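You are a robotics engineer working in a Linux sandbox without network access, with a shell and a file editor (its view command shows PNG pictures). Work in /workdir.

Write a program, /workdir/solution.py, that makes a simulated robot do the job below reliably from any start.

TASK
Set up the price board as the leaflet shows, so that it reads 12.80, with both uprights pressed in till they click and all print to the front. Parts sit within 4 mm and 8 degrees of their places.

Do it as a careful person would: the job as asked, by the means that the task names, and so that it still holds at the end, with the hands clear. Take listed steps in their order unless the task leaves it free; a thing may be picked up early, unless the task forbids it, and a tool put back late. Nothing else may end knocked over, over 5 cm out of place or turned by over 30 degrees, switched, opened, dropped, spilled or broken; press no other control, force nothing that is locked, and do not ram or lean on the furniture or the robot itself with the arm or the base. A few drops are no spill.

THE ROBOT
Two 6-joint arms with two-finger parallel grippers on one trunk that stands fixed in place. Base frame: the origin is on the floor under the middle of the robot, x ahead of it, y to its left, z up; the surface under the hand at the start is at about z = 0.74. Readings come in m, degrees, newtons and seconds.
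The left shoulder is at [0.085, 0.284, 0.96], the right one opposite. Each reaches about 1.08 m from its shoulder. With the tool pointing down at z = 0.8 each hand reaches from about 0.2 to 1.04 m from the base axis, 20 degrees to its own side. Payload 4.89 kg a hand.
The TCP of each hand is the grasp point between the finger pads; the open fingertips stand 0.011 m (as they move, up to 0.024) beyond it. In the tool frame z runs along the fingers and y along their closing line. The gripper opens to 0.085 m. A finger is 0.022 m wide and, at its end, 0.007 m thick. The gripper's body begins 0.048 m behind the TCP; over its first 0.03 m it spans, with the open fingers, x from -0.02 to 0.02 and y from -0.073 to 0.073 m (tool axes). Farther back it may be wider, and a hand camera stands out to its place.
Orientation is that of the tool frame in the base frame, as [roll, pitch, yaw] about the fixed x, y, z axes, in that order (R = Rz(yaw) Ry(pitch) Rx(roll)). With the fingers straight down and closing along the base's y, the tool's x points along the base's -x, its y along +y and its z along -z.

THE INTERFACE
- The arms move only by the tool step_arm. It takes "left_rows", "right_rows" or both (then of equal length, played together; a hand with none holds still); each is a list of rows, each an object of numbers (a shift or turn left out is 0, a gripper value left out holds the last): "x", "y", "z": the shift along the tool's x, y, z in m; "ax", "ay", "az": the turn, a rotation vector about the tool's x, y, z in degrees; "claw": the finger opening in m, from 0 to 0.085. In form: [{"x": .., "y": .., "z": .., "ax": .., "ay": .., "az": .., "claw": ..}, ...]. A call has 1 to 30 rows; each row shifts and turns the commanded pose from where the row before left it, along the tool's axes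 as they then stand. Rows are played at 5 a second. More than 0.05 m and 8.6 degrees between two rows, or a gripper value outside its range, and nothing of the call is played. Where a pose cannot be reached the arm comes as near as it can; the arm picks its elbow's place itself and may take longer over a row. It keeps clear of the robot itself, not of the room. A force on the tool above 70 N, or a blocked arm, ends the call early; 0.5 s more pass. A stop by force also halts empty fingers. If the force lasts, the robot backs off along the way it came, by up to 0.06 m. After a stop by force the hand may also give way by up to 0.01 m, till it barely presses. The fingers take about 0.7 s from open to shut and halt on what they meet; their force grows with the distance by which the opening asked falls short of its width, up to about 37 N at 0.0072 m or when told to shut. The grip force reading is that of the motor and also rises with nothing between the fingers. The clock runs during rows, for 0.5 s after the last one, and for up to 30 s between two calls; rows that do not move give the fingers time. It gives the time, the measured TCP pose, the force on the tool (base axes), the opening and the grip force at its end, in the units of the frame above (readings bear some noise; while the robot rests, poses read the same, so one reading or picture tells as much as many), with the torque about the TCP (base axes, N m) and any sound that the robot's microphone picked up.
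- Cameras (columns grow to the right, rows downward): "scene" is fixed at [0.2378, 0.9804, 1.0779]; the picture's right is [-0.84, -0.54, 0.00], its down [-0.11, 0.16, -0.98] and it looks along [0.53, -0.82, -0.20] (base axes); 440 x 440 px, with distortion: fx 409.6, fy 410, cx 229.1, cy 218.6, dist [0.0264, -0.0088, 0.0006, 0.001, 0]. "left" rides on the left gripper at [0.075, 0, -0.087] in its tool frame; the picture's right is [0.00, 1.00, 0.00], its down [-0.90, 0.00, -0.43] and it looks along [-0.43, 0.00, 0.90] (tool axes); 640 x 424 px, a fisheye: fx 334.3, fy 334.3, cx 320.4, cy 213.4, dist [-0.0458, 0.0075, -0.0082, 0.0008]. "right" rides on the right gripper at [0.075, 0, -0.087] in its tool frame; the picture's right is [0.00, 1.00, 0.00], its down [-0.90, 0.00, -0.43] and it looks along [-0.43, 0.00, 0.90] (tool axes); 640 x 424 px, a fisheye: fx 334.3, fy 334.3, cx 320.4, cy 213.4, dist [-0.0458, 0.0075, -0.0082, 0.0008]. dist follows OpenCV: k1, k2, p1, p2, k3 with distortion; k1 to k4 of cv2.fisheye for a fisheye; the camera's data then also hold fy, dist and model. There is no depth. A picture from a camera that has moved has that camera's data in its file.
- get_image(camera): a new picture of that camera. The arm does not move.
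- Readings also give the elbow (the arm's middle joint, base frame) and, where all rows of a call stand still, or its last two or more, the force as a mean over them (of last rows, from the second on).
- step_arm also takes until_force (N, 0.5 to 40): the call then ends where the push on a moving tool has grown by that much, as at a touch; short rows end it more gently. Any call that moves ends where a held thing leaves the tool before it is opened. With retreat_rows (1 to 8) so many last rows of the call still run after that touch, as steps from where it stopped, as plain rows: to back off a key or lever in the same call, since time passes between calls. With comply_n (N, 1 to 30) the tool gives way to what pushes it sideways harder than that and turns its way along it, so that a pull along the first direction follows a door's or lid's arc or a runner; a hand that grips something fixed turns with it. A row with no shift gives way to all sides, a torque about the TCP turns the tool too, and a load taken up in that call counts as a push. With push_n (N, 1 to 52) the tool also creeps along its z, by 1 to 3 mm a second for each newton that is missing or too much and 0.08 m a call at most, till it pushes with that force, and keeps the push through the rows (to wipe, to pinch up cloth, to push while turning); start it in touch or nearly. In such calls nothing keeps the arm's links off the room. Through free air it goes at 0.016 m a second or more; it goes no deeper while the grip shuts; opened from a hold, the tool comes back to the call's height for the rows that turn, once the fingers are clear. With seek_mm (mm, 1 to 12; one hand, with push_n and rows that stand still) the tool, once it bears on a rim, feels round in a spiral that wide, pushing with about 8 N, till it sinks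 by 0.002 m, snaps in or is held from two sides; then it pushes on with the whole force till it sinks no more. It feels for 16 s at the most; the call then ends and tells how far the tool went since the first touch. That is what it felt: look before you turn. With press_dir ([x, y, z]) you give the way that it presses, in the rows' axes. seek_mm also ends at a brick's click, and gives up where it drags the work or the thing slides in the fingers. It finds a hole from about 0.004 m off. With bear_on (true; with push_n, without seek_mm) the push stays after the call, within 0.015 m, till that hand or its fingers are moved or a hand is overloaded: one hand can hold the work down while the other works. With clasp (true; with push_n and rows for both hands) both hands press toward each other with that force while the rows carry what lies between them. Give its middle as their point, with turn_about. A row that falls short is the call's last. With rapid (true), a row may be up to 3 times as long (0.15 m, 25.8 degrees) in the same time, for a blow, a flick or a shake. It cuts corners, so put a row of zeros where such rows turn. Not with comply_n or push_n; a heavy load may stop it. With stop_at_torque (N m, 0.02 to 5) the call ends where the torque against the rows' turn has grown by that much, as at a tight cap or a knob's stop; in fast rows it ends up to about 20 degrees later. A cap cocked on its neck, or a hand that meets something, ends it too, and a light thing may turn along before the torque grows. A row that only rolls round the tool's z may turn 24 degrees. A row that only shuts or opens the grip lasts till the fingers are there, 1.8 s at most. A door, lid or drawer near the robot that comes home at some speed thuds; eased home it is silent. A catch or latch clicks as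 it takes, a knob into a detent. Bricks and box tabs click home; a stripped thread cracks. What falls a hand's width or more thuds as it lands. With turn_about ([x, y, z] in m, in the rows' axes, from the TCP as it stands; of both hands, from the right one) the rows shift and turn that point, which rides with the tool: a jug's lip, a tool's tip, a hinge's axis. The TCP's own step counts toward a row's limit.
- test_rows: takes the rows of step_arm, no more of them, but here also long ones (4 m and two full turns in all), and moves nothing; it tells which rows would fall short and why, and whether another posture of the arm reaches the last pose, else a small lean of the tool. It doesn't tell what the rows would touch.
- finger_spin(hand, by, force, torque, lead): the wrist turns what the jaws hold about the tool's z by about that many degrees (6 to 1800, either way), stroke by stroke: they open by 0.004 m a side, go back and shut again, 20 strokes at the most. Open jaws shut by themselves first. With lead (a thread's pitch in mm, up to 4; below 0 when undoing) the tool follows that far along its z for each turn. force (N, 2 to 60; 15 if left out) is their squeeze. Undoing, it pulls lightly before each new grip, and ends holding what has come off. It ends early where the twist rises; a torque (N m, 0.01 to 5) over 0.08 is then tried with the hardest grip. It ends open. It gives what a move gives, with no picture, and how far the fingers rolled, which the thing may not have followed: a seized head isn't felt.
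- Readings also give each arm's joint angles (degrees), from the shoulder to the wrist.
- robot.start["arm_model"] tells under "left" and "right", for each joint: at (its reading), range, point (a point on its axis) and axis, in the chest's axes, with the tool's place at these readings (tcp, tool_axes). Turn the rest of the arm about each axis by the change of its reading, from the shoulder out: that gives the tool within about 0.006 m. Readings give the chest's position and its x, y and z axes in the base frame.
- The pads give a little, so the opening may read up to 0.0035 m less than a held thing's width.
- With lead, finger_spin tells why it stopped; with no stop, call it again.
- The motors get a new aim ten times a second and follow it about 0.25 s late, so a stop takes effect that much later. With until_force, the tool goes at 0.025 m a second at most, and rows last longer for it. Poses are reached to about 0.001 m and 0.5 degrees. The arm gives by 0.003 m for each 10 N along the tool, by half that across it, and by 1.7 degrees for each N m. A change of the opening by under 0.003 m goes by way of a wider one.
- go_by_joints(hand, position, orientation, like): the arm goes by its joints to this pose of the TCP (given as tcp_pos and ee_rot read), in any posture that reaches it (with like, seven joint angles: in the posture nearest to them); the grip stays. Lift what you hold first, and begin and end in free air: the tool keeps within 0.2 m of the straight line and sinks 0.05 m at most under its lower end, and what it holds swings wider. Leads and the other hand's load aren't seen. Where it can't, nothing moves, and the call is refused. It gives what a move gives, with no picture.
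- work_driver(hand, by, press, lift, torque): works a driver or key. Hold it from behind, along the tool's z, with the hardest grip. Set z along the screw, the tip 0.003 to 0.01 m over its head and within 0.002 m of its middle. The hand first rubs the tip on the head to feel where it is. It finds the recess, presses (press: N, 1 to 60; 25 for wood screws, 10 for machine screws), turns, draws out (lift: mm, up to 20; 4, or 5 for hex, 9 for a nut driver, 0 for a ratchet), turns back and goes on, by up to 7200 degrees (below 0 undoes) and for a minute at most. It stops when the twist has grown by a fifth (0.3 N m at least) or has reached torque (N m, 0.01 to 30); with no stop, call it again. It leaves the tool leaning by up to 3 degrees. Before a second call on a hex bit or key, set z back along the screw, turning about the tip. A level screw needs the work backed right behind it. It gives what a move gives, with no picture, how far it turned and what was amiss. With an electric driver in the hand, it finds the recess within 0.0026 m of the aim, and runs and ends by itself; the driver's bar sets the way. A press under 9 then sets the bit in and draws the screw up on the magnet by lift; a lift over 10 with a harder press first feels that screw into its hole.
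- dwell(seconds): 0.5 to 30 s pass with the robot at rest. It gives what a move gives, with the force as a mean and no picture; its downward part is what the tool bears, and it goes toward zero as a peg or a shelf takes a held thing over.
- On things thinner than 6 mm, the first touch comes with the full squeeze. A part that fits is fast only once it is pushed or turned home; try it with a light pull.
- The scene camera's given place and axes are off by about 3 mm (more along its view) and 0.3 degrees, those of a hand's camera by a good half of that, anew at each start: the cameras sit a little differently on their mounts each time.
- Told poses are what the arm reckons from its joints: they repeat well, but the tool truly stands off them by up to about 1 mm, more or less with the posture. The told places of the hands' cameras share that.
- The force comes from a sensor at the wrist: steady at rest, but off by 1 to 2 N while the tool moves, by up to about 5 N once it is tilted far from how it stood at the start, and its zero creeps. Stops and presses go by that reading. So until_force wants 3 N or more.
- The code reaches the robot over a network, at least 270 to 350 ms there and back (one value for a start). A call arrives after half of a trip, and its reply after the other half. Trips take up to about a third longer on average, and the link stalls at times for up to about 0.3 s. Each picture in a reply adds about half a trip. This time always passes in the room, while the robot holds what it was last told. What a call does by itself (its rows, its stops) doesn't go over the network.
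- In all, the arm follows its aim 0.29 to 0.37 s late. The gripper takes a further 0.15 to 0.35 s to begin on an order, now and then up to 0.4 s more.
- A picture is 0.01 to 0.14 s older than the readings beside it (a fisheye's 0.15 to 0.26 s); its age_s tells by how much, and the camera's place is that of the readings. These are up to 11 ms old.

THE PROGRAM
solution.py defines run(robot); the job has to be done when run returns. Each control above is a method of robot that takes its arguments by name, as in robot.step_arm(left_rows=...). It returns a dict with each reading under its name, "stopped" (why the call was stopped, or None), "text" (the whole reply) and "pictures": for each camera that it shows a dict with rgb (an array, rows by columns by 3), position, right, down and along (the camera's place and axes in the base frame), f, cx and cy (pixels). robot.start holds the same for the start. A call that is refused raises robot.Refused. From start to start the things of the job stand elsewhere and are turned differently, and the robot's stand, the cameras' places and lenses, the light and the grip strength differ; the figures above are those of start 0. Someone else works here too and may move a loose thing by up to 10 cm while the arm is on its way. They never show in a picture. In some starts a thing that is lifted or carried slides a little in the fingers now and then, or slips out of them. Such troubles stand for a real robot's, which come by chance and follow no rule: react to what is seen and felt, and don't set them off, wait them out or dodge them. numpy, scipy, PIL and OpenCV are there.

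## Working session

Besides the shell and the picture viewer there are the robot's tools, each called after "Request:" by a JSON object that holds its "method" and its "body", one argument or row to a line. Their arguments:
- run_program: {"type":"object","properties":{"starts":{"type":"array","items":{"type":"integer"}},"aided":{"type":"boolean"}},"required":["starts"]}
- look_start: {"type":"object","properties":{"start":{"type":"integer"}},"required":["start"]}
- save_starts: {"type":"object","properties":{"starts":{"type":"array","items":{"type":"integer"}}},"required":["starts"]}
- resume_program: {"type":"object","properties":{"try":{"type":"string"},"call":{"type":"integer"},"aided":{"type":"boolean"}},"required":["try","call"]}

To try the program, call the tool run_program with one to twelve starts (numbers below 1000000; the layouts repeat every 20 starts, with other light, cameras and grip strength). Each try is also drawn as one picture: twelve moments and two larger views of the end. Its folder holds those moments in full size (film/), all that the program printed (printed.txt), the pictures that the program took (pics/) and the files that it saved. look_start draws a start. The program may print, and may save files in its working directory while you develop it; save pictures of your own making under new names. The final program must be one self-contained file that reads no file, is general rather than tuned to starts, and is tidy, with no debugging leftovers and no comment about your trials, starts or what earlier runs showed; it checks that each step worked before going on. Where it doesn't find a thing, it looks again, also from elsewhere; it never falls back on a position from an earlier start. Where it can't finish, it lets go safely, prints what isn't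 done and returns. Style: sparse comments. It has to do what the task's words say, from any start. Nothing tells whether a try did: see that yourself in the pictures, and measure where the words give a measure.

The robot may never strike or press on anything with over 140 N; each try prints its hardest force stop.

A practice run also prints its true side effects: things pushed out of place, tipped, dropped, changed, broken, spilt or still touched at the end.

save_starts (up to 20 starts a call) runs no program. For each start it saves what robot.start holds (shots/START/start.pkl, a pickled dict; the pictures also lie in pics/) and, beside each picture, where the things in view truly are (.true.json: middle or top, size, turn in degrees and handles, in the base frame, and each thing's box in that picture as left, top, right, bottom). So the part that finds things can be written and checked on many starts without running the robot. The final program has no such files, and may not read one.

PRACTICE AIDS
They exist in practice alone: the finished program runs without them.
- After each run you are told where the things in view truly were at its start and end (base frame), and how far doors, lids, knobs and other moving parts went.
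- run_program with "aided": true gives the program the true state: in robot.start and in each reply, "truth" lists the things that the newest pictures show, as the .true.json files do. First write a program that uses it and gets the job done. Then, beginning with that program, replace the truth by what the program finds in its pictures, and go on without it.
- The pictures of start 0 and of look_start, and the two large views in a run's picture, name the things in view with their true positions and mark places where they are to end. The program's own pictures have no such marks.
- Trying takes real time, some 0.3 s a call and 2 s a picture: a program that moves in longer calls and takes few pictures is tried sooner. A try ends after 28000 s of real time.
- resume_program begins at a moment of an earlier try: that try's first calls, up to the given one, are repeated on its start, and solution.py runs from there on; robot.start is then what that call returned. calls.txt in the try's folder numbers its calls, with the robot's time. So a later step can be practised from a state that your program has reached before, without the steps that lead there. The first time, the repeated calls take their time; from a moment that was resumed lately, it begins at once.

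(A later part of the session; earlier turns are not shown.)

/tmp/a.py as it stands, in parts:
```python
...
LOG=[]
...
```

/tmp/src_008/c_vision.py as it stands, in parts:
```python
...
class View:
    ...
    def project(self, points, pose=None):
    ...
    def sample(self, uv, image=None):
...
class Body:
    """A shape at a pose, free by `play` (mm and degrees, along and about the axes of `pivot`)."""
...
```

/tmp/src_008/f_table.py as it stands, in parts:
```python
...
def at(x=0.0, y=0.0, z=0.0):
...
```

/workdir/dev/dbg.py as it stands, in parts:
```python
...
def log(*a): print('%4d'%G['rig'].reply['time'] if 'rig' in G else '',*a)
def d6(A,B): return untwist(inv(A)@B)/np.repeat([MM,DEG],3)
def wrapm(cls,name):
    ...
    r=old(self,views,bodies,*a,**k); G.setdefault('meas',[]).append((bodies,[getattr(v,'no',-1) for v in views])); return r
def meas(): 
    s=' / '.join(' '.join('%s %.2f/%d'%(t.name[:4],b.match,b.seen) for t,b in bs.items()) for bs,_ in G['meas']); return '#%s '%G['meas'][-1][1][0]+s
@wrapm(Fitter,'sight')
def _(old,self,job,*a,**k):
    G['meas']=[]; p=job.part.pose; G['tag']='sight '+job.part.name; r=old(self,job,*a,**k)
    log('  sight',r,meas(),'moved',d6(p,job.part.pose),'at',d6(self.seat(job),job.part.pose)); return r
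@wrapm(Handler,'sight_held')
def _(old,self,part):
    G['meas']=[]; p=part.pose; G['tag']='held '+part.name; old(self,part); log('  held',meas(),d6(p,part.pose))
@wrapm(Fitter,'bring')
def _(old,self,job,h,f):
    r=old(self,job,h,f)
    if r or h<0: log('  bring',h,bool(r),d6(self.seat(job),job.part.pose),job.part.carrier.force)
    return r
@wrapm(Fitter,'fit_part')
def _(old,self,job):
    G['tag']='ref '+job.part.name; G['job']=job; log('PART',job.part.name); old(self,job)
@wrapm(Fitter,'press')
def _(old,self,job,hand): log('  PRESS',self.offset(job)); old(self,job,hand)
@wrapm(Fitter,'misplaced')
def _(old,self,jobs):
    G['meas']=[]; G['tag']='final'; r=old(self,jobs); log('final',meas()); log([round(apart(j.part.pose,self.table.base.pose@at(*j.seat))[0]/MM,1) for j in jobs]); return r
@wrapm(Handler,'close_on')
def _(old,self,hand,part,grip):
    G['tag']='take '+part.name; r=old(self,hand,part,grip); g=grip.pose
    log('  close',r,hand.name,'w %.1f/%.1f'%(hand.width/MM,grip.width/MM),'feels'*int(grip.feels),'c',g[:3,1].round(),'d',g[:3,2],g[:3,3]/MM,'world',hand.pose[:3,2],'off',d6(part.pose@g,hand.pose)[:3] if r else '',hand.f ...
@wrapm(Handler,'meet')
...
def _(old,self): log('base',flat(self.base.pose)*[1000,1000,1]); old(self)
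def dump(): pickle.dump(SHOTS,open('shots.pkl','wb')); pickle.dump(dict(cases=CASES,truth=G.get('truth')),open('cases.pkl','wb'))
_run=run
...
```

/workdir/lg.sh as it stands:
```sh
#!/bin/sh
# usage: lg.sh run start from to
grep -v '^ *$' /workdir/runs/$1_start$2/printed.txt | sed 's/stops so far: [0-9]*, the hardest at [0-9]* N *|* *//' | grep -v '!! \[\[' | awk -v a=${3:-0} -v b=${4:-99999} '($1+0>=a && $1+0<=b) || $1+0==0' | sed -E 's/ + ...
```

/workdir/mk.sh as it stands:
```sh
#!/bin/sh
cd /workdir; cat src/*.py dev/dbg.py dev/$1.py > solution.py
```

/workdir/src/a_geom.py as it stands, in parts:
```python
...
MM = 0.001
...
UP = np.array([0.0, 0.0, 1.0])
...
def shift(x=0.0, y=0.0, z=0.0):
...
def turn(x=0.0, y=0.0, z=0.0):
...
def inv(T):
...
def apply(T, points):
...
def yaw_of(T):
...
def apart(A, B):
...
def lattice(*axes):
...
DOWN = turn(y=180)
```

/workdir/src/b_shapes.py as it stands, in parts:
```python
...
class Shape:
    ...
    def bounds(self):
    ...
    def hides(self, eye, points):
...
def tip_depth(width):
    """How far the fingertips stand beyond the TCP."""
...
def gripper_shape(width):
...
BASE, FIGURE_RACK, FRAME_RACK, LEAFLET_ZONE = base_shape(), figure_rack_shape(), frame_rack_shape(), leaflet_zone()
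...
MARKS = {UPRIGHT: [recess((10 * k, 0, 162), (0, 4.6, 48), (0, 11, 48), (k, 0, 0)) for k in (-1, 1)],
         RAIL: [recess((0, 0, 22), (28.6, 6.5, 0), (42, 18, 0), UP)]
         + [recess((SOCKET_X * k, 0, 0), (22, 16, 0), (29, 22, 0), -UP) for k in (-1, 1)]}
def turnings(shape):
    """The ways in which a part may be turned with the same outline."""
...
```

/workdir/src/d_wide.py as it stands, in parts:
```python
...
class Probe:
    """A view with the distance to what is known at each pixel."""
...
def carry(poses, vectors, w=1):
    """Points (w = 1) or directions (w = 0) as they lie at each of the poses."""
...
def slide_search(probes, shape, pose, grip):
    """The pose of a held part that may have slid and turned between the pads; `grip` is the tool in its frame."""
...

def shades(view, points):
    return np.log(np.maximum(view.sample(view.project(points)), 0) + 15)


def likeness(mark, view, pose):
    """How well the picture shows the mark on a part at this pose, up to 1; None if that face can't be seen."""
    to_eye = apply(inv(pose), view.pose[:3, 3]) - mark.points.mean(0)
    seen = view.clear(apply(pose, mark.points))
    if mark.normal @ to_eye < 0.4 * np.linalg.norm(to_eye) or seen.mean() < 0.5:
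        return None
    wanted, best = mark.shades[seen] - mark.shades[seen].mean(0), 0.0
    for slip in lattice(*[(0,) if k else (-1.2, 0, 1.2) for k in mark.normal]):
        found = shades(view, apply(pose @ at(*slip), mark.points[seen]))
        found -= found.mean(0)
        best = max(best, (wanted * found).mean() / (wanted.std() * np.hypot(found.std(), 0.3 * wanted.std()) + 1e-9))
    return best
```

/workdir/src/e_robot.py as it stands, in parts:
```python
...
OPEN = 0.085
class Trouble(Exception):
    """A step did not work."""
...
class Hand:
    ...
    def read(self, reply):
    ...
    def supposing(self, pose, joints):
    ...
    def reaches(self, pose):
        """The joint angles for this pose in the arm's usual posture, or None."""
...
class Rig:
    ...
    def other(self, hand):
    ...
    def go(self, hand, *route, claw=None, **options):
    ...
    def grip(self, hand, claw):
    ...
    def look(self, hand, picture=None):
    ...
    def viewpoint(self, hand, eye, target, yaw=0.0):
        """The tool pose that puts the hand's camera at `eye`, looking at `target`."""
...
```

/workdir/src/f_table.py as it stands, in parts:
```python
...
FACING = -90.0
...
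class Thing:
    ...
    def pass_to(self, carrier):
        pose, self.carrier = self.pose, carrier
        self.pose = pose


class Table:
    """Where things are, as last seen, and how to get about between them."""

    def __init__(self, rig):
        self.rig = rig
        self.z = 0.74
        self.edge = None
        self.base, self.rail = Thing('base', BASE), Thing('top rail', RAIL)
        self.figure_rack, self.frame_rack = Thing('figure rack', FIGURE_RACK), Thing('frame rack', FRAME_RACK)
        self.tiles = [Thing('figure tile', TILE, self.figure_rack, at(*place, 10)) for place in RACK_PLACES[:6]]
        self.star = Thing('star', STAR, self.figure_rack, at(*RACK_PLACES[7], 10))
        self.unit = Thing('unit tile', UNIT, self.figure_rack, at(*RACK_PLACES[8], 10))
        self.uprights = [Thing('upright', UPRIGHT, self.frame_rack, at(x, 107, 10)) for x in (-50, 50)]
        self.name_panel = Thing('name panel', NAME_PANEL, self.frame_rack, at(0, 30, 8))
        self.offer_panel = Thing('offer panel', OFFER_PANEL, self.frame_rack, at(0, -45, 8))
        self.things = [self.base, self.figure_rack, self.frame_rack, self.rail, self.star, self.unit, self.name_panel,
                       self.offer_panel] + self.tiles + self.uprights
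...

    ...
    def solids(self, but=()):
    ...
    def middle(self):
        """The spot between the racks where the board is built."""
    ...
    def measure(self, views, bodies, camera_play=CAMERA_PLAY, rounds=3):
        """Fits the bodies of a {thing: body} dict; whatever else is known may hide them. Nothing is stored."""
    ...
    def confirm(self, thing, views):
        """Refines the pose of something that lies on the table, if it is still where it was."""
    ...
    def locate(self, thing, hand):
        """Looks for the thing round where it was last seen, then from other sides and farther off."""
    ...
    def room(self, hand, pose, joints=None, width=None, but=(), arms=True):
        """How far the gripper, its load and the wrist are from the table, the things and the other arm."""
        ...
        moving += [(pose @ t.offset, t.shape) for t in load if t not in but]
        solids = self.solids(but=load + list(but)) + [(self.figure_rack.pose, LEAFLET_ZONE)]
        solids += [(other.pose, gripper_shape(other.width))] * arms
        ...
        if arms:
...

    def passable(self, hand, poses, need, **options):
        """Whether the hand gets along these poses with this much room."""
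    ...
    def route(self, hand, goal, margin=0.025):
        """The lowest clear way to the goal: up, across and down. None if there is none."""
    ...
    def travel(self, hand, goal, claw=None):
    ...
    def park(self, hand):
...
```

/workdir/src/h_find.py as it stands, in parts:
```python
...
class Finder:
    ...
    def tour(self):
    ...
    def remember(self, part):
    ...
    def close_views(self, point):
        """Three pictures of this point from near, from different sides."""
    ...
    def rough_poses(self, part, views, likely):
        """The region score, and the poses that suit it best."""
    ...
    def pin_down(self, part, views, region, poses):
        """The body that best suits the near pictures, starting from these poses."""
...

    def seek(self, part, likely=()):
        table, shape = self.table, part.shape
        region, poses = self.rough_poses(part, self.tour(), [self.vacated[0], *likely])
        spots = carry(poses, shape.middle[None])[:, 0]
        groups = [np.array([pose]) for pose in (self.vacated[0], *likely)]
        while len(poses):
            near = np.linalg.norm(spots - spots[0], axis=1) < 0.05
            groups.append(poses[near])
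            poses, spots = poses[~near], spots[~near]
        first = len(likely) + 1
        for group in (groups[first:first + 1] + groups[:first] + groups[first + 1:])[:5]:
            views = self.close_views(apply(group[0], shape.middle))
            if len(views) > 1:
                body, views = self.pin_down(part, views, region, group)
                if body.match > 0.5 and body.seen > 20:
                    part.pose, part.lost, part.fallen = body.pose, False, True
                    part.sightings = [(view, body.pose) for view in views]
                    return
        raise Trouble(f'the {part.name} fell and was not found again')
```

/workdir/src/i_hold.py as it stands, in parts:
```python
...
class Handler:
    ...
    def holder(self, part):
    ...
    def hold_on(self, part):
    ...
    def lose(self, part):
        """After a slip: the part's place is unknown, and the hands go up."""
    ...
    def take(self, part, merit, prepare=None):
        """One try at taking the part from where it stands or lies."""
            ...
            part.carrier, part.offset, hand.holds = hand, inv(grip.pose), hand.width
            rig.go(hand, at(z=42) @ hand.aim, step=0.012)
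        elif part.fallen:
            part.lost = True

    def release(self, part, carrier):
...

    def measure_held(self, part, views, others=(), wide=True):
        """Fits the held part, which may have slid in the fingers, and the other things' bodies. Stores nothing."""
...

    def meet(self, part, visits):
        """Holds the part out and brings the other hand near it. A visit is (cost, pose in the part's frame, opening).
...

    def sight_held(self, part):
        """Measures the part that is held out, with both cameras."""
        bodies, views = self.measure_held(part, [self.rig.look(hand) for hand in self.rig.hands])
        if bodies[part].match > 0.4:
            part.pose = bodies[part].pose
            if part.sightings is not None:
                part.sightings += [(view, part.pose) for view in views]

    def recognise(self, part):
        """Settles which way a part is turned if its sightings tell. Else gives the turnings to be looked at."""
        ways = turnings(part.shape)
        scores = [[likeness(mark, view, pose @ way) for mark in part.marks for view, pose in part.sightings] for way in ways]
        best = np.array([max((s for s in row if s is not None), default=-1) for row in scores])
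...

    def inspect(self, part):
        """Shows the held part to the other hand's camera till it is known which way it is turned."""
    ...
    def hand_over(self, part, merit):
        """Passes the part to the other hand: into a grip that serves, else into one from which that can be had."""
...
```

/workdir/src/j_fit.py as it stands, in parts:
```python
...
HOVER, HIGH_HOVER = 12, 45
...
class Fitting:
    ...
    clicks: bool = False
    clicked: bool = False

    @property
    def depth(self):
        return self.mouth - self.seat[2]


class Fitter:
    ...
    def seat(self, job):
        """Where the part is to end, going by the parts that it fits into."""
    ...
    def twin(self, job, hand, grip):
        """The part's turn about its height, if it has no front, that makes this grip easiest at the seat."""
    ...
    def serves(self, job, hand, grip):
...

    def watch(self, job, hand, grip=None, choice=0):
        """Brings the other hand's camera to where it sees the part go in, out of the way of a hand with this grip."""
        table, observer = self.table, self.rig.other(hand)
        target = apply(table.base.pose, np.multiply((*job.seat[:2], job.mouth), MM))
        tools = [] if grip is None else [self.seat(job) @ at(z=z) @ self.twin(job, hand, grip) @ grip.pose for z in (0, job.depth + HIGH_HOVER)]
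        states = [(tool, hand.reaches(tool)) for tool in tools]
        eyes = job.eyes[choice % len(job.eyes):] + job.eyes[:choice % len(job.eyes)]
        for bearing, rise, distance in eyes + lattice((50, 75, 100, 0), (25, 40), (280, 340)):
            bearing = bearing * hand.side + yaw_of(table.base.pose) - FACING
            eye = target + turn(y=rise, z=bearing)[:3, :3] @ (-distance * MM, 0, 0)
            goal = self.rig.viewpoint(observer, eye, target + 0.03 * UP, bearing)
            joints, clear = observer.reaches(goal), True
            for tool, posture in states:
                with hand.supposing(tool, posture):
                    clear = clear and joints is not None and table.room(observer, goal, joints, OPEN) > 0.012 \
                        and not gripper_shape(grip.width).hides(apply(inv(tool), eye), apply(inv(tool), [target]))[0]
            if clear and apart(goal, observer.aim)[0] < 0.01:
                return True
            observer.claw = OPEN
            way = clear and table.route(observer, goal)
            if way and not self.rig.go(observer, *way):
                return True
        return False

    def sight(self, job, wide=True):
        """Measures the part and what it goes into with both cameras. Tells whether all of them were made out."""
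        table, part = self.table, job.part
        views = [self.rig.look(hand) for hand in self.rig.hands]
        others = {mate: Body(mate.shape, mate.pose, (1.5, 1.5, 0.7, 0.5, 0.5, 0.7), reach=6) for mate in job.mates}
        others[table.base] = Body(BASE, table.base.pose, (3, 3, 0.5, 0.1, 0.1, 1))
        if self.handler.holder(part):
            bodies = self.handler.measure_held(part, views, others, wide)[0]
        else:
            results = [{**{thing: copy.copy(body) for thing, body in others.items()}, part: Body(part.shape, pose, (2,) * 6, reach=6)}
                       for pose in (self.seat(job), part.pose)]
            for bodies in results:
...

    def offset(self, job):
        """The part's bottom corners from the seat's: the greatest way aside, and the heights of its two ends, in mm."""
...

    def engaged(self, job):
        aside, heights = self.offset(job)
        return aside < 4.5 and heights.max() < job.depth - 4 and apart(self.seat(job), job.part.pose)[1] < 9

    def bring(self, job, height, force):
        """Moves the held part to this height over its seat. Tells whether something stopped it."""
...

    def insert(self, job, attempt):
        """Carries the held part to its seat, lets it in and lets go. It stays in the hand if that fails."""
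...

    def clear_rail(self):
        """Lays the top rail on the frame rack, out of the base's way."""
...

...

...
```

View /workdir/v/a.png

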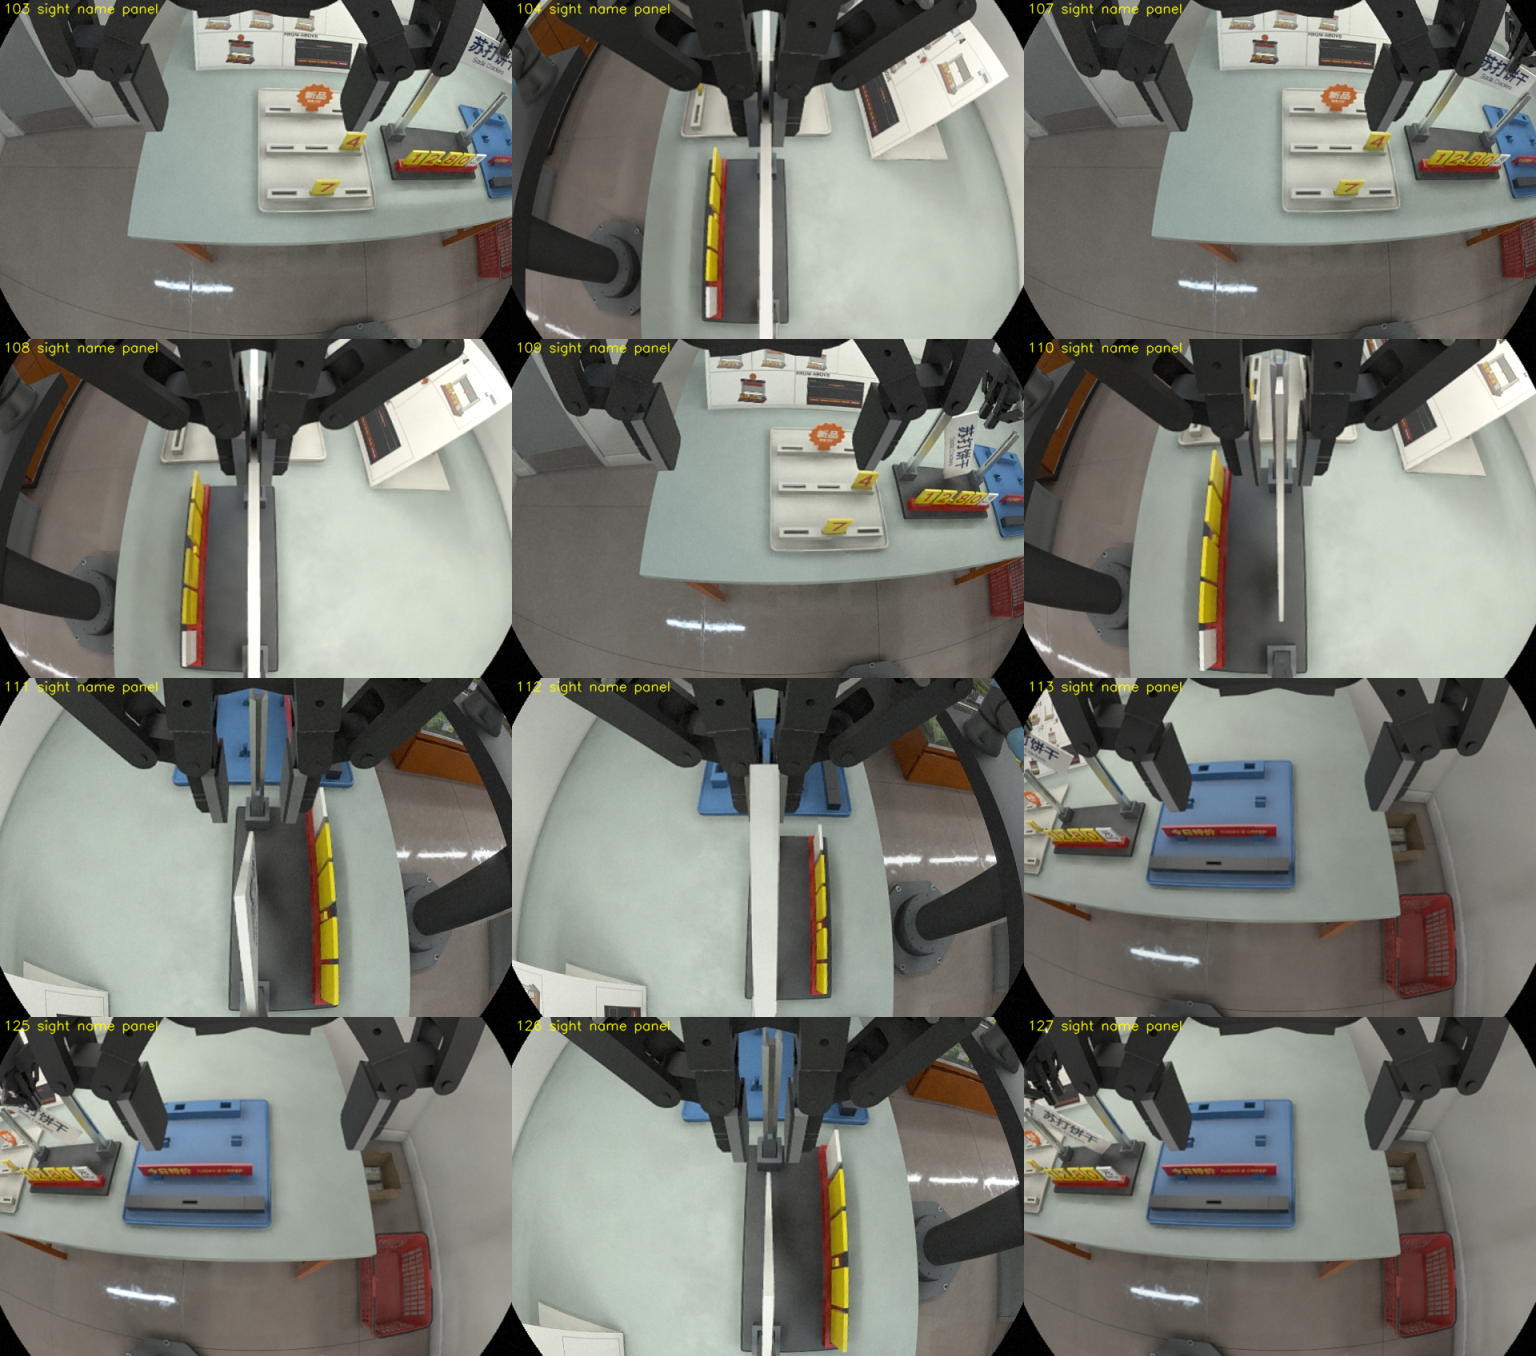

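```bash
cd /workdir && cat > dev/ed.py <<'E'
def rep(p,old,new,count=1):
    p='/workdir/'+p; s=open(p).read()
    assert s.count(old)>=1,('missing',old[:60]); assert count==0 or s.count(old)==count,('many',old[:60],s.count(old))
    open(p,'w').write(s.replace(old,new))
def cut(p,a,b,new):
    p='/workdir/'+p; s=open(p).read(); i=s.index(a); j=s.index(b,i) if b else len(s)
    open(p,'w').write(s[:i]+new+s[j:])
E
python3 - <<'E'
exec(open('/workdir/dev/ed.py').read())
cut('src/d_wide.py','def shades(',None,'''def shades(view, points):
    """The log colours at these points, smoothed over about a millimetre."""
    blur = 1.2 * MM * view.focal[0] / np.linalg.norm(points.reshape(-1, 3).mean(0) - view.pose[:3, 3])
    return np.log(np.maximum(view.sample(view.project(points), cv2.GaussianBlur(view.rgb, (0, 0), blur)), 0) + 15)


def likeness(mark, view, pose):
    """How well the picture shows the mark on a part at this pose, up to 1; None if that face can't be seen."""
    to_eye = apply(inv(pose), view.pose[:3, 3]) - mark.points.mean(0)
    seen = view.clear(apply(pose, mark.points))
    if mark.normal @ to_eye < 0.4 * np.linalg.norm(to_eye) or seen.mean() < 0.5:
        return None
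    slips = np.array(lattice(*[(0,) if k else (-1.5, 0, 1.5) for k in mark.normal])) * MM
    found = shades(view, apply(pose, mark.points[seen] + slips[:, None]))
    found, wanted = (v - v.mean(-2, keepdims=True) for v in (found, mark.shades[seen]))
    spread = wanted.std() * np.hypot(found.std((1, 2)), 0.3 * wanted.std())
    return max(((wanted * found).mean((1, 2)) / (spread + 1e-9)).max(), 0.0)

''')
rep('src/f_table.py','''        self.edge = None
''','''        self.edge = None
        self.doubts = []
''')
rep('src/f_table.py',"+ [(self.figure_rack.pose, LEAFLET_ZONE)]","+ self.doubts + [(self.figure_rack.pose, LEAFLET_ZONE)]")
rep('src/f_table.py','''        self.pose = pose


class Table''','''        self.pose = pose

    def credit(self, body, views):
        """How well a body that was fitted to these views stands for this part; 0 if it doesn't."""
        printed = self.shape not in MARKS and self.sightings is None
        scores = [likeness(mark, view, body.pose) for mark in self.marks * printed for view in views]
        shown = max((score for score in scores if score is not None), default=0.4)
        return body.seen * body.match * (0.5 + shown) * (body.match >= 0.42 and body.seen >= 15 and shown > 0.3)


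class Table''')
cut('src/h_find.py','    def seek(',None,'''    def seek(self, part, likely=()):
        """Finds the part. Near where it stood, or near one of the likely poses, it is taken to be turned as there."""
        table, shape = self.table, part.shape
        likely = [self.vacated[0], *likely]
        table.doubts = [(pose, shape) for pose in likely]
        region, poses = self.rough_poses(part, self.tour(), likely)
        spots, groups = carry(poses, shape.middle[None])[:, 0], []
        while len(poses):
            near = np.linalg.norm(spots - spots[0], axis=1) < 0.05
            groups.append(poses[near])
            poses, spots = poses[~near], spots[~near]
        for group in (groups[:1] + [pose[None] for pose in likely[:2]] + groups[1:])[:6]:
            table.doubts = [(pose, shape) for pose in likely + [group[0]]]
            views = self.close_views(apply(group[0], shape.middle))
            if len(views) > 1:
                body, views = self.pin_down(part, views, region, group)
                if body.match > 0.6 and body.seen > 20:
                    break
        else:
            raise Trouble(f'the {part.name} fell and was not found again')
        part.pose, part.lost, part.fallen, table.doubts = body.pose, False, True, []
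        part.sightings = [(view, body.pose) for view in views]
        for pose, way in lattice(likely, turnings(shape)):
            if np.all(np.less(apart(body.pose @ way, pose), (0.035, 12))):
                part.pose, part.sightings = body.pose @ way, None
''')
rep('src/i_hold.py','''            rig.go(hand, at(z=42) @ hand.aim, step=0.012)
        elif part.fallen:
            part.lost = True
''','''            for _ in range(4):
                if rig.go(hand, at(z=42) @ hand.aim, step=0.012) or table.room(hand, hand.aim, arms=False) > 0.004:
                    break
        else:
            part.pass_to(None)
            part.lost = True
''')
cut('src/i_hold.py','    def measure_held(','    def meet(','''    def measure_part(self, part, views, poses=(), others=()):
        """Fits the part from these poses, or as held and perhaps slid, with the other things' bodies.
        Stores the poses and gives the views if it was made out."""
        play, pivot, results = (2,) * 6, np.eye(4), []
        if self.holder(part):
            play, pivot = (3, 1, 3, 0.7, 3, 0.7), inv(part.offset)
            probes = [Probe(view, self.table.solids(but=[part])) for view in views]
            poses = [part.pose, slide_search(probes, part.shape, part.pose, pivot)]
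        for pose in poses:
            bodies = {thing: copy.copy(body) for thing, body in dict(others).items()}
            bodies[part] = Body(part.shape, pose, play, pivot, reach=6)
            fitted = self.table.measure(views, bodies)
            results.append((part.credit(bodies[part], fitted) * (1 if results else 1.1), bodies, fitted))
        credit, bodies, fitted = max(results, key=lambda result: result[0])
        if not credit or any(body.match < 0.42 for body in bodies.values()):
            return None
        for thing, body in bodies.items():
            thing.pose = body.pose
        return fitted

''')
cut('src/i_hold.py','    def sight_held(','    def recognise(','''    def sight_held(self, part):
        """Measures the part that is held out, with both cameras."""
        views = self.measure_part(part, [self.rig.look(hand) for hand in self.rig.hands])
        if views and part.sightings is not None:
            part.sightings += [(view, part.pose) for view in views]

''')
rep('src/j_fit.py','''    clicked: bool = False
''','''    clicked: bool = False
    stuck: bool = False
    hand: Hand = None
''')
cut('src/j_fit.py','    def watch(','    def offset(','''    def watch(self, job, hand, grip=None, choice=0):
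        """Brings the other hand's camera to where it sees the part go in, out of the way of a hand with this grip."""
        table, observer = self.table, self.rig.other(hand)
        target = apply(table.base.pose, np.multiply((*job.seat[:2], job.mouth), MM))
        tools = [self.seat(job) @ at(z=z) @ self.twin(job, hand, grip) @ grip.pose
                 for z in (job.depth + HOVER, job.depth + HIGH_HOVER, 0) if grip]
        states = [(tool, hand.reaches(tool)) for tool in tools]
        eyes = job.eyes[choice % len(job.eyes):] + job.eyes[:choice % len(job.eyes)]
        for bearing, rise, distance in eyes + lattice((50, 75, 100, 0), (25, 40), (280, 340)):
            bearing = bearing * hand.side + yaw_of(table.base.pose) - FACING
            eye = target + turn(y=rise, z=bearing)[:3, :3] @ (-distance * MM, 0, 0)
            goal = self.rig.viewpoint(observer, eye, target + 0.03 * UP, bearing)
            joints = observer.reaches(goal)
            clear = joints is not None and not any(
                gripper_shape(grip.width).hides(apply(inv(tool), eye), apply(inv(tool), [target]))[0] for tool in tools[:1])
            for tool, posture in states:
                with hand.supposing(tool, posture):
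                    clear = clear and table.room(observer, goal, joints, OPEN) > 0.012
            if clear and apart(goal, observer.aim)[0] < 0.01:
                return True
            observer.claw = OPEN
            way = clear and table.route(observer, goal)
            if way and not self.rig.go(observer, *way):
                return True
        return False

    def sight(self, job):
        """Measures the part and what it goes into with both cameras. Tells whether all of them were made out."""
        base = self.table.base
        others = {base: Body(BASE, base.pose, (3, 3, 0.5, 0.1, 0.1, 1))}
        others.update({mate: Body(mate.shape, mate.pose, (0.8, 0.8, 0.7, 0.4, 0.4, 0.7), reach=6) for mate in job.mates})
        views = [self.rig.look(hand) for hand in self.rig.hands]
        return bool(self.handler.measure_part(job.part, views, [job.part.pose, self.seat(job)], others))

''')
cut('src/j_fit.py','    def engaged(','    def bring(','''    def engaged(self, job):
        aside, heights = self.offset(job)
        return aside < 6 and heights.max() < job.depth - 4 and apart(self.seat(job), job.part.pose)[1] < 10

''')
cut('src/j_fit.py','    def insert(','    def clear_rail(','''    def line_up(self, job, attempt):
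        """Carries the held part to just over its seat. Tells whether it is seen there."""
        table, rig, handler, part = self.table, self.rig, self.handler, job.part
        hand = part.carrier
        if not self.watch(job, hand, handler.hold_on(part), attempt):
            raise Trouble('its place cannot be watched')
        part.offset = part.offset @ self.twin(job, hand, handler.hold_on(part))
        table.travel(hand, self.seat(job) @ at(z=job.depth + HIGH_HOVER) @ inv(part.offset))
        if not self.sight(job):
            handler.sight_held(part)
            if not table.confirm(table.base, [rig.look(rig.other(hand))]):
                table.locate(table.base, rig.other(hand))
            return False
        for _ in range(3 * self.serves(job, hand, handler.hold_on(part))):
            if self.bring(job, job.depth + HOVER, 8):
                rig.go(hand, at(z=20) @ hand.aim)
            if not self.sight(job):
                return False
            aside, heights = self.offset(job)
            if aside < 2 and np.abs(heights - job.depth - HOVER).max() < 4:
                return True
        return False

    def insert(self, job):
        """Lets the part in from just over its seat, and lets go. It stays in the hand if it doesn't enter."""
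        rig, hand = self.rig, job.part.carrier
        rig.clicked = False
        stopped = self.bring(job, job.depth + 4, 8)
        for depth in (11, 32)[:1 + (job.depth > 50)]:
            stopped = stopped or self.bring(job, job.depth - depth, 10)
            if not (self.sight(job) and self.engaged(job) or rig.clicked):
                rig.go(hand, at(z=depth + 25) @ hand.aim, step=0.01)
                return
        if stopped:
            rig.go(hand, at(z=-self.offset(job)[1].max() - 5) @ hand.aim, step=0.003, until_force=12)
        else:
            self.bring(job, -5, 10)
        if job.clicks and not rig.clicked:
            rig.go(hand, at(z=-12) @ hand.aim, step=0.003, until_force=20)
        job.clicked, job.stuck, job.hand = rig.clicked, False, hand
        rig.go(hand, at(z=max(hand.force[2], 0) * 0.3) @ hand.aim, settle=1)
        self.handler.release(job.part, self.table.base)

    def press(self, job, hand):
        """Presses on the part's top with the shut fingers, at its higher end."""
        table, rig, part = self.table, self.rig, job.part
        heights = self.offset(job)[1]
        x = np.clip((heights[1] - heights[0]) * 30, -70, 70) * (len(job.mates) == 2)
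        top = apply(part.pose, (x * MM, 0, part.shape.bounds[1, 2]))
        tools = [shift(*top) @ turn(z=yaw_of(table.base.pose) + yaw) @ DOWN @ shift(z=-tip_depth(0)) for yaw in (0, 180, 90, -90)]
        table.park(rig.other(hand))
        for tool in sorted(tools, key=lambda tool: apart(tool, hand.aim)[1]):
            if table.passable(hand, [at(z=z) @ tool for z in (-heights.max(), 30)], 0.001, width=0.0, but=[part]):
                table.travel(hand, at(z=30) @ tool, 0.0)
                rig.clicked = False
                rig.go(hand, at(z=-heights.max() - 12) @ tool, step=0.003, until_force=25 if job.clicks else 14)
                job.clicked |= rig.clicked
                rig.go(hand, at(z=50) @ tool)
                rig.grip(hand, 0.02)
                return

    def finish(self, job):
        """Looks at the part that was let go, and presses it home if need be. Tells whether it sits."""
        part, hand = job.part, job.hand or self.rig.right
        part.pass_to(self.table.base)
        for presses in range(4):
            seen = not presses and self.sight(job) or any(self.watch(job, hand, None, k) and self.sight(job) for k in range(2))
            if not seen or not self.engaged(job):
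                part.pass_to(None)
                part.lost = True
                return False
            if self.offset(job)[1].max() < 2.2 and (job.clicked or not job.clicks or presses):
                return True
            if presses < 3:
                self.press(job, hand)
        job.stuck = not job.clicked
        return job.clicked

    def fit_part(self, job):
        handler, part = self.handler, job.part
        merit, problem, attempts = functools.partial(self.merit, job), 'it did not go in', itertools.count()
        self.finder.remember(part)
        for _ in range(30):
            hand = handler.holder(part)
            try:
                if part.lost:
                    self.finder.seek(part, [self.seat(job) @ at(z=z) for z in np.arange(0, job.depth, 55)])
                    handler.recognise(part)
                elif not hand and part.sightings is None and self.engaged(job) and not job.stuck:
                    if self.finish(job):
                        return
                elif not hand:
                    handler.take(part, merit, lambda hand, grip: self.serves(job, hand, grip) and self.watch(job, hand, grip))
                elif part.sightings is not None:
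                    handler.inspect(part)
                elif not self.serves(job, hand, handler.hold_on(part)):
                    handler.hand_over(part, merit)
                elif self.line_up(job, next(attempts)):
                    self.insert(job)
            except Dropped:
                handler.lose(part)
            except Trouble as trouble:
                problem = trouble
        raise Trouble(f'the {part.name} is not fitted: {problem}')

''')
rep('src/i_hold.py','''        ways = turnings(part.shape)
        scores =''','''        if part.sightings is None:
            return []
        ways = turnings(part.shape)
        scores =''')
# logging
cut('dev/dbg.py',"def meas()","@wrapm(Fitter,'bring')",'''def meas():
    if not G['meas']: return ''
    bs,nos=max(G['meas'],key=lambda m:list(m[0].values())[-1].seen*list(m[0].values())[-1].match)
    return '#%s '%nos[0]+' '.join('%s %.2f/%d'%(t.name[:2],b.match,b.seen) for t,b in bs.items())
def f1(v): return '['+' '.join('%.1f'%x for x in np.ravel(v))+']'
@wrapm(Thing,'credit')
def _(old,self,body,views):
    G['like']=max([G.get('like',-1)]+[s for s in [likeness(m,v,body.pose) for m in self.marks for v in views] if s is not None]); return old(self,body,views)
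@wrapm(Fitter,'sight')
def _(old,self,job,*a,**k):
    G['meas']=[]; G['like']=-1; p=job.part.pose; G['tag']='sight '+job.part.name; r=old(self,job,*a,**k)
    m=d6(p,job.part.pose)
    log('  sight' if r else '  NOSIGHT',meas(),'L%.2f'%G['like'],'MOVED '+f1(m) if np.abs(m).max()>2 else '','at',f1(d6(self.seat(job),job.part.pose))); return r
@wrapm(Fitter,'watch')
def _(old,self,job,hand,*a):
    r=old(self,job,hand,*a)
    if not r: log('  NOWATCH')
    return r
@wrapm(Handler,'sight_held')
def _(old,self,part):
    G['meas']=[]; G['like']=-1; p=part.pose; G['tag']='held '+part.name; old(self,part); log('  held',meas(),'L%.2f'%G['like'],f1(d6(p,part.pose)))
''')
rep('dev/dbg.py',"log('  bring',h,bool(r),d6(self.seat(job),job.part.pose),job.part.carrier.force)","log('  bring',h,bool(r),f1(d6(self.seat(job),job.part.pose)))")
rep('dev/dbg.py',"""def _(old,self,part):
    sc=""","""def _(old,self,part):
    if part.sightings is None: return []
    sc=""")
rep('dev/dbg.py',"dict(cases=CASES,truth=G.get('truth'))","dict(cases=CASES,truth=G.get('truth'),marks=[[(m.points,m.normal,m.shades) for m in t.marks] for t in G['table'].things])")
rep('dev/dbg.py',"'c',g[:3,1].round(),'d',g[:3,2],g[:3,3]/MM,'world',hand.pose[:3,2],'off',d6(part.pose@g,hand.pose)[:3] if r else '',hand.force)","'c','xyz'[np.abs(g[:3,1]).argmax()],'d',f1(g[:3,2]),f1(g[:3,3]/MM),'world',f1(hand.pose[:3,2]),'off',f1(d6(part.pose@g,hand.pose)[:3]) if r else '')")
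E
sed -i 's|s/#(\[0-9\]+) .\* \\/ /#\\1 /; ||' lg.sh; ./mk.sh e7; python3 -c "import solution"; cat /tmp/a.py
```

```text
exec(open('/workdir/dev/fake.py').read())
import sys
def fakefit(rig,t):
    f=Fitter(t); f.read_tiles=lambda:dict(zip('871024',t.tiles)); f.sight=lambda *a,**k:True
    t.locate=lambda *a:None
    h=f.handler
    oc=h.close_on
    def close_on(hand,part,grip):
        rig.grip=lambda hh,c:(setattr(hh,'claw',c),setattr(hh,'width',max(c,grip.width) if c==0 else c))
        g=grip.pose; LOG.append('%s:%s c%s d%s p%s'%(part.name[:6],hand.name[0],np.round(g[:3,1]).astype(int),g[:3,2].round(1),(g[:3,3]/MM).round()))
        return oc(hand,part,grip)
    h.close_on=close_on
    def play(paths,**o):
        for hh,p in paths.items():
            j=hh.joints
            for T in p:
                j=hh.solve(T,j)
                if j is None: raise Exception('unreachable')
            hh.joints=j; hh.pose=hh.aim=p[-1]; hh.width=max(hh.claw,hh.holds)
            rig.rows=getattr(rig,'rows',0)+len(p)
    rig.play=play
    def finish(job,hand): job.part.pose=f.seat(job); return True
    f.finish=finish
    h.sight_held=lambda p:None
    return f
LOG=[]
if __name__=='__main__':
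  for n in eval(sys.argv[1]):
    rig,t=world(n); m=BaseMover(t); t0=time.time(); f=fakefit(rig,t); LOG.clear()
    try:
        if m.rail_in_the_way(): f.clear_rail(); t.rail.pose=planar(*flat(t.rail.pose),0.748)
        t.base.pose=planar(*m.stand()[0],0.74)
        jobs=f.fittings()
        for job in jobs: f.fit_part(job)
        f.let_go()
    except Trouble as e: print('TROUBLE',e)
    print(n,'%.1fs'%(time.time()-t0),rig.rows); 
    for l in LOG: 
        k=l.split(':',1)
        if l not in globals().setdefault('SEEN',set()): print('   ',l); SEEN.add(l)
```

```bash
cd /workdir && cp /tmp/a.py dev/fk.py && python3 - <<'E'
exec(open('/workdir/dev/ed.py').read())
rep('dev/fk.py',"def finish(job,hand)","def finish(job)")
rep('dev/fk.py',"    h.sight_held=lambda p:None\n","""    h.sight_held=lambda p:None
    f.finder.remember=lambda part:(f.finder.tour(),setattr(f.finder,'vacated',(part.pose,part.shape)))
    ow=f.watch
    def watch(job,hand,*a):
        r=ow(job,hand,*a); o=rig.other(hand); e=apply(inv(t.base.pose),(o.pose@o.mount)[:3,3])/MM-np.array([*job.seat[:2],job.mouth])
        LOG.append('  watch %s:%s b%.0f r%.0f d%.0f'%(job.part.name[:4],r,np.degrees(np.arctan2(e[0],-e[1])),np.degrees(np.arcsin(e[2]/np.linalg.norm(e))),np.linalg.norm(e))); return r
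    f.watch=watch
""")
E
timeout 550 python3 dev/fk.py "[0,1,2,3,6,7,11,13,16,19]" 2>&1 | cut -c1-150
```

```text
0 21.9s 1681
      watch unit:True b10 r20 d250
    unit t:l c[0 1 0] d[ 0.  0. -1.] p[ 0.  0. 59.]
      watch unit:True b25 r25 d230
      watch figu:True b10 r20 d250
    figure:l c[0 1 0] d[ 0.  0. -1.] p[ 0.  0. 59.]
      watch figu:True b25 r25 d230
      watch upri:True b-75 r25 d265
    uprigh:r c[-1  0  0] d[ 0.   0.7 -0.7] p[  0. -18. 110.]
      watch name:True b-12 r15 d270
    name p:r c[ 0 -1  0] d[ 0.  0. -1.] p[ 0.  0. 67.]
      watch offe:True b-12 r15 d270
    offer :r c[ 0 -1  0] d[ 0.  0. -1.] p[ 0.  0. 33.]
      watch top :True b-12 r15 d270
    top ra:r c[ 0 -1  0] d[ 0.  0. -1.] p[ 0.  0. 28.]
      watch star:True b20 r22 d230
    star:l c[0 1 0] d[ 0.  0. -1.] p[ 0.  0. 75.]
1 18.3s 1687
2 20.5s 1692
    name p:r c[ 0 -1  0] d[-0.3  0.  -1. ] p[ 2.  0. 68.]
    top ra:r c[0 1 0] d[ 0.  0. -1.] p[ 0.  0. 28.]
3 22.0s 1682
    name p:r c[ 0 -1  0] d[ 0.  0. -1.] p[12.  0. 67.]
6 18.7s 1813
7 16.3s 1803
11 15.9s 1683
13 17.9s 1676
16 18.7s 1687
    top ra:r c[0 1 0] d[ 0.3  0.  -1. ] p[-4.  0. 30.]
19 16.1s 1689
```

Request:
{"method": "run_program", "body": {
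  "starts": [0,6]
}}

```text
start 0: the program ran to its end; ended at 942 s after 469 calls; force stops 0; side effects: sign rail is still touched; picture: runs/014_start0/film.png
truly, at the start (base frame, m): price board base middle [0.795, -0.011, 0.764], turned 158.0 degrees; figure one tile middle [0.584, 0.272, 0.783], turned -90.0 degrees; figure two tile middle [0.674, 0.338, 0.783], turned -90.0 degrees; figure eight tile middle [0.583, 0.404, 0.783], turned -90.0 degrees; figure zero tile middle [0.673, 0.404, 0.783], turned -90.0 degrees; unit tile middle [0.764, 0.272, 0.783], turned -90.0 degrees; name panel middle [0.73, -0.275, 0.785], turned -90.0 degrees; offer panel middle [0.655, -0.275, 0.768], turned -90.0 degrees; top rail middle [0.592, -0.275, 0.759], turned -90.0 degrees; star flash middle [0.763, 0.338, 0.795], turned -90.0 degrees; grooved upright middle [0.807, -0.225, 0.85], turned -90.0 degrees; grooved upright middle [0.807, -0.325, 0.85], turned -90.0 degrees; figure seven tile middle [0.584, 0.338, 0.783], turned -90.0 degrees; figure four tile middle [0.674, 0.272, 0.783], turned -90.0 degrees; figure rack middle [0.694, 0.338, 0.752], turned -90.0 degrees; frame rack middle [0.7, -0.275, 0.757], turned -90.0 degrees
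truly, at the end (base frame, m): price board base middle [0.674, 0.045, 0.764], turned -91.0 degrees; figure one tile middle [0.636, 0.143, 0.789], turned -90.0 degrees; figure two tile middle [0.635, 0.097, 0.789], turned -90.0 degrees; figure eight tile middle [0.635, 0.041, 0.789], turned -91.0 degrees; figure zero tile middle [0.634, -0.004, 0.789], turned -91.0 degrees; unit tile middle [0.634, -0.052, 0.789], turned -91.0 degrees; name panel middle [0.71, 0.045, 0.861], turned -91.0 degrees; offer panel middle [0.709, 0.045, 0.918], turned -91.0 degrees; top rail middle [0.592, -0.275, 0.801], turned -90.0 degrees; star flash middle [0.762, 0.338, 0.795], turned -90.0 degrees; grooved upright middle [0.708, -0.067, 0.856], turned -91.0 degrees; grooved upright middle [0.711, 0.157, 0.856], turned -90.0 degrees; frame rack middle [0.7, -0.275, 0.757], turned -90.0 degrees; figure seven tile middle [0.582, 0.338, 0.783], turned -90.0 degrees; figure four tile middle [0.672, 0.272, 0.783], turned -90.0 degrees; figure rack middle [0.692, 0.338, 0.752], turned -90.0 degrees
0] off [0.1 -0.3 0.1]
 939 TROUBLE the top rail is not fitted: it did not go in
Stopped: the top rail is not fitted: it did not go in
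 942 TROUBLE no clear way for the right hand
The hands are not clear: no clear way for the right hand
Not in place: top rail, star
 942 cpu 83

start 6: the program ran to its end; ended at 988 s after 498 calls; force stops 0; side effects: none; picture: runs/014_start6/film.png
truly, at the start (base frame, m): price board base middle [0.99, -0.069, 0.764], turned -10.0 degrees; figure one tile middle [0.687, 0.206, 0.783], turned -80.0 degrees; figure two tile middle [0.765, 0.286, 0.783], turned -80.0 degrees; figure eight tile middle [0.665, 0.336, 0.783], turned -80.0 degrees; figure zero tile middle [0.753, 0.351, 0.783], turned -80.0 degrees; unit tile middle [0.864, 0.236, 0.783], turned -80.0 degrees; name panel middle [0.83, -0.325, 0.785], turned -90.0 degrees; offer panel middle [0.755, -0.325, 0.768], turned -90.0 degrees; top rail middle [0.658, 0.015, 0.751], turned -69.0 degrees; star flash middle [0.853, 0.301, 0.795], turned -80.0 degrees; grooved upright middle [0.907, -0.275, 0.85], turned -90.0 degrees; grooved upright middle [0.907, -0.375, 0.85], turned -90.0 degrees; figure seven tile middle [0.676, 0.271, 0.783], turned -80.0 degrees; figure four tile middle [0.776, 0.221, 0.783], turned -80.0 degrees; figure rack middle [0.784, 0.29, 0.752], turned -80.0 degrees; frame rack middle [0.8, -0.325, 0.757], turned -90.0 degrees
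truly, at the end (base frame, m): price board base middle [0.752, -0.017, 0.764], turned -89.0 degrees; figure one tile middle [0.711, 0.08, 0.789], turned -90.0 degrees; figure two tile middle [0.711, 0.034, 0.789], turned -89.0 degrees; figure eight tile middle [0.712, -0.022, 0.789], turned -89.0 degrees; figure zero tile middle [0.713, -0.067, 0.789], turned -90.0 degrees; unit tile middle [0.714, -0.116, 0.789], turned -89.0 degrees; name panel middle [0.787, -0.016, 0.861], turned -89.0 degrees; offer panel middle [0.787, -0.016, 0.918], turned -89.0 degrees; top rail middle [0.691, -0.325, 0.759], turned -90.0 degrees; star flash middle [0.853, 0.302, 0.795], turned -80.0 degrees; grooved upright middle [0.789, -0.129, 0.856], turned -89.0 degrees; grooved upright middle [0.785, 0.095, 0.856], turned -89.0 degrees; figure seven tile middle [0.676, 0.271, 0.783], turned -80.0 degrees
.79/30 up 0.82/47 of 0.80/101 L0.78 MOVED [0.0 -2.3 0.3 -0.8 -0.2 -0.3] at [-0.4 -1.4 1.7 -0.5 -0.2 0.0]
 698 PART top rail
 981 TROUBLE the top rail is not fitted: it did not go in
Stopped: the top rail is not fitted: it did not go in
Not in place: top rail, star
 988 cpu 84
```

```bash
cd /workdir; for s in 0 6; do echo == $s; ./lg.sh 014 $s | awk '/PART name/{p=1} p|| !/ sight|bring -5|close True/' | head -75; done
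```

```text
== 0
 6 base [795.3 -10.9 158.5]
 29 base [676.9 44.9 159.4]
 64 PART unit tile
 124 PART tile 0
 186 PART tile 8
 247 PART tile 2
 306 PART tile 1
 366 PART upright
 406 !! heard: thud [[677.0, 51.0, 887.0, 85.1], [688.0, -68.0, 953.0, 20.7]]
 408 TROUBLE the right hand was stopped on its way
 425 !! heard: snap [[709.0, 63.0, 899.0, 85.1], [692.0, -67.0, 928.0, 20.0]]
 434 PART upright
 490 !! heard: snap [[679.0, 275.0, 885.0, 85.1], [696.0, 157.0, 864.0, 20.0]]
 495 PART name panel
 527 close True right w 3.9/4.0 c y d [0.0 0.0 -1.0] [0.0 0.0 67.2] world [-0.0 0.0 -1.0] off [-0.4 -0.6 -0.7]
 534 sight #111 ba 0.72/92 up 0.83/49 up 0.95/60 na 0.90/55 L0.83 at [0.6 -1.9 175.1 0.3 0.1 0.3]
 539 sight #113 ba 0.73/96 up 0.80/45 up 0.95/60 na 0.93/65 L0.83 at [0.1 -0.0 144.6 0.4 0.0 -0.0]
 545 sight #115 ba 0.78/101 up 0.81/46 up 0.93/57 na 0.90/79 L0.83 at [-0.1 -0.3 121.3 -0.1 -0.2 0.1]
 550 sight #117 ba 0.79/103 up 0.81/44 up 0.93/53 na 0.94/82 L0.82 at [0.0 0.4 100.1 0.4 0.1 0.2]
 557 bring -5 True [-1.1 -0.3 1.4 0.1 -0.0 0.1]
 563 sight #119 ba 0.82/105 up 0.77/36 up 0.83/58 na 1.00/128 L0.80 at [-1.2 -0.3 1.3 0.0 -0.1 -0.2]
 563 PART offer panel
 595 close True right w 3.9/4.0 c y d [0.0 0.0 -1.0] [0.0 0.0 33.2] world [-0.0 0.0 -1.0] off [-0.1 -0.6 0.5]
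 602 sight #126 ba 0.78/104 up 0.78/31 up 0.84/41 of 0.88/56 L0.67 at [0.1 -3.0 102.5 0.7 -0.0 0.6]
 607 sight #128 ba 0.82/109 up 0.68/32 up 0.84/41 of 0.97/89 L0.72 at [0.2 0.7 70.3 0.7 -0.4 0.1]
 613 sight #130 ba 0.75/94 up 0.76/34 up 0.85/40 of 0.96/78 L0.76 at [-0.6 -0.3 47.5 0.6 0.3 -0.1]
 617 sight #132 ba 0.81/96 up 0.82/28 up 0.92/34 of 0.91/84 L0.72 at [0.0 -0.5 25.9 0.4 0.1 0.0]
 622 bring -5 True [-0.6 -1.0 1.6 0.0 -0.0 0.0]
 627 sight #134 ba 0.75/103 up 0.82/28 up 0.82/50 of 0.99/133 L0.74 at [-0.9 -1.6 1.9 -0.6 -0.2 -0.3]
 627 PRESS ((2.3756912317675867), array([1.6, 2.3]))
 644 sight #136 ba 0.83/113 up 0.74/32 up 0.87/53 of 0.98/125 L0.73 at [-0.5 -0.1 1.5 0.6 -0.1 -0.1]
 644 PART top rail
 937 close True right w 23.9/24.0 c y d [0.0 0.0 -1.0] [0.0 0.0 28.0] world [-0.0 -0.0 -1.0] off [0.1 -0.3 0.1]
 939 TROUBLE the top rail is not fitted: it did not go in
Stopped: the top rail is not fitted: it did not go in
 942 TROUBLE no clear way for the right hand
The hands are not clear: no clear way for the right hand
Not in place: top rail, star
 942 cpu 83
== 6
 57 base [990.9 -70.1 -10.4]
 71 !! stopped in row 15 (right hand): the held thing left the tool [[500.0, 403.0, 1099.0, 85.1], [636.0, 50.0, 783.0, 0.0]]
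 78 base [793.8 -10.1 -6.4]
 99 base [794.3 -12.4 -88.8]
 132 PART unit tile
 192 PART tile 0
 251 PART tile 8
 311 PART tile 2
 369 PART tile 1
 427 PART upright
 479 !! heard: snap [[755.0, -10.0, 887.0, 84.7], [772.0, -129.0, 895.0, 20.1]]
 484 PART upright
 538 !! heard: snap [[753.0, 214.0, 885.0, 84.7], [770.0, 95.0, 892.0, 20.1]]
 543 PRESS ((0.4156609228544406), array([2.3, 2.3]))
 551 PRESS ((0.38259630700349434), array([2.3, 2.3]))
 559 PRESS ((0.36674086255885346), array([2.3, 2.3]))
 567 PART name panel
 598 close True right w 4.2/4.0 c y d [0.0 0.0 -1.0] [0.0 0.0 67.2] world [0.0 -0.0 -1.0] off [-0.2 -0.4 1.0]
 605 sight #124 ba 0.80/103 up 0.86/51 up 0.76/48 na 0.88/60 L0.76 at [-0.4 0.5 177.3 0.1 -0.2 -0.1]
 610 sight #126 ba 0.83/110 up 0.89/50 up 0.86/54 na 0.89/64 L0.77 at [-0.1 0.2 143.8 0.3 0.1 -0.3]
 617 sight #128 ba 0.83/108 up 0.87/47 up 0.77/47 na 0.79/72 L0.78 at [0.1 -1.0 121.3 0.1 -0.1 0.3]
 621 sight #130 ba 0.85/118 up 0.81/43 up 0.81/46 na 0.93/87 L0.78 at [-0.3 0.5 99.3 0.8 0.1 -0.2]
 629 bring -5 True [-1.3 0.0 0.8 0.1 0.1 0.1]
 634 sight #132 ba 0.80/105 up 0.76/38 up 0.71/50 na 0.85/109 L0.72 at [-0.8 -2.1 1.5 0.3 0.1 1.1]
 634 PART offer panel
 666 close True right w 4.2/4.0 c y d [0.0 0.0 -1.0] [0.0 0.0 33.2] world [-0.0 -0.0 -1.0] off [-0.3 -0.2 0.7]
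 673 sight #139 ba 0.80/106 up 0.75/33 up 0.86/37 of 0.76/53 L0.75 at [-0.6 -0.2 103.5 0.4 0.4 -0.0]
 678 sight #141 ba 0.83/116 up 0.69/33 up 0.86/37 of 0.82/75 L0.78 at [0.3 1.0 69.4 0.3 -0.1 0.1]
 683 sight #143 ba 0.73/103 up 0.71/32 up 0.85/34 of 0.94/75 L0.79 at [-0.1 -1.1 47.1 0.2 -0.0 0.5]
 688 sight #145 ba 0.79/98 up 0.70/28 up 0.89/31 of 0.93/93 L0.76 at [-0.4 -0.2 26.8 1.0 0.5 0.6]
 692 bring -5 True [-0.2 -0.5 1.3 0.3 0.0 0.9]
 698 sight #147 ba 0.78/106 up 0.79/30 up 0.82/47 of 0.80/101 L0.78 MOVED [0.0 -2.3 0.3 -0.8 -0.2 -0.3] at [-0.4 -1.4 1.7 -0.5 -0.2 0.0]
 698 PART top rail
 981 TROUBLE the top rail is not fitted: it did not go in
Stopped: the top rail is not fitted: it did not go in
Not in place: top rail, star
 988 cpu 84
```

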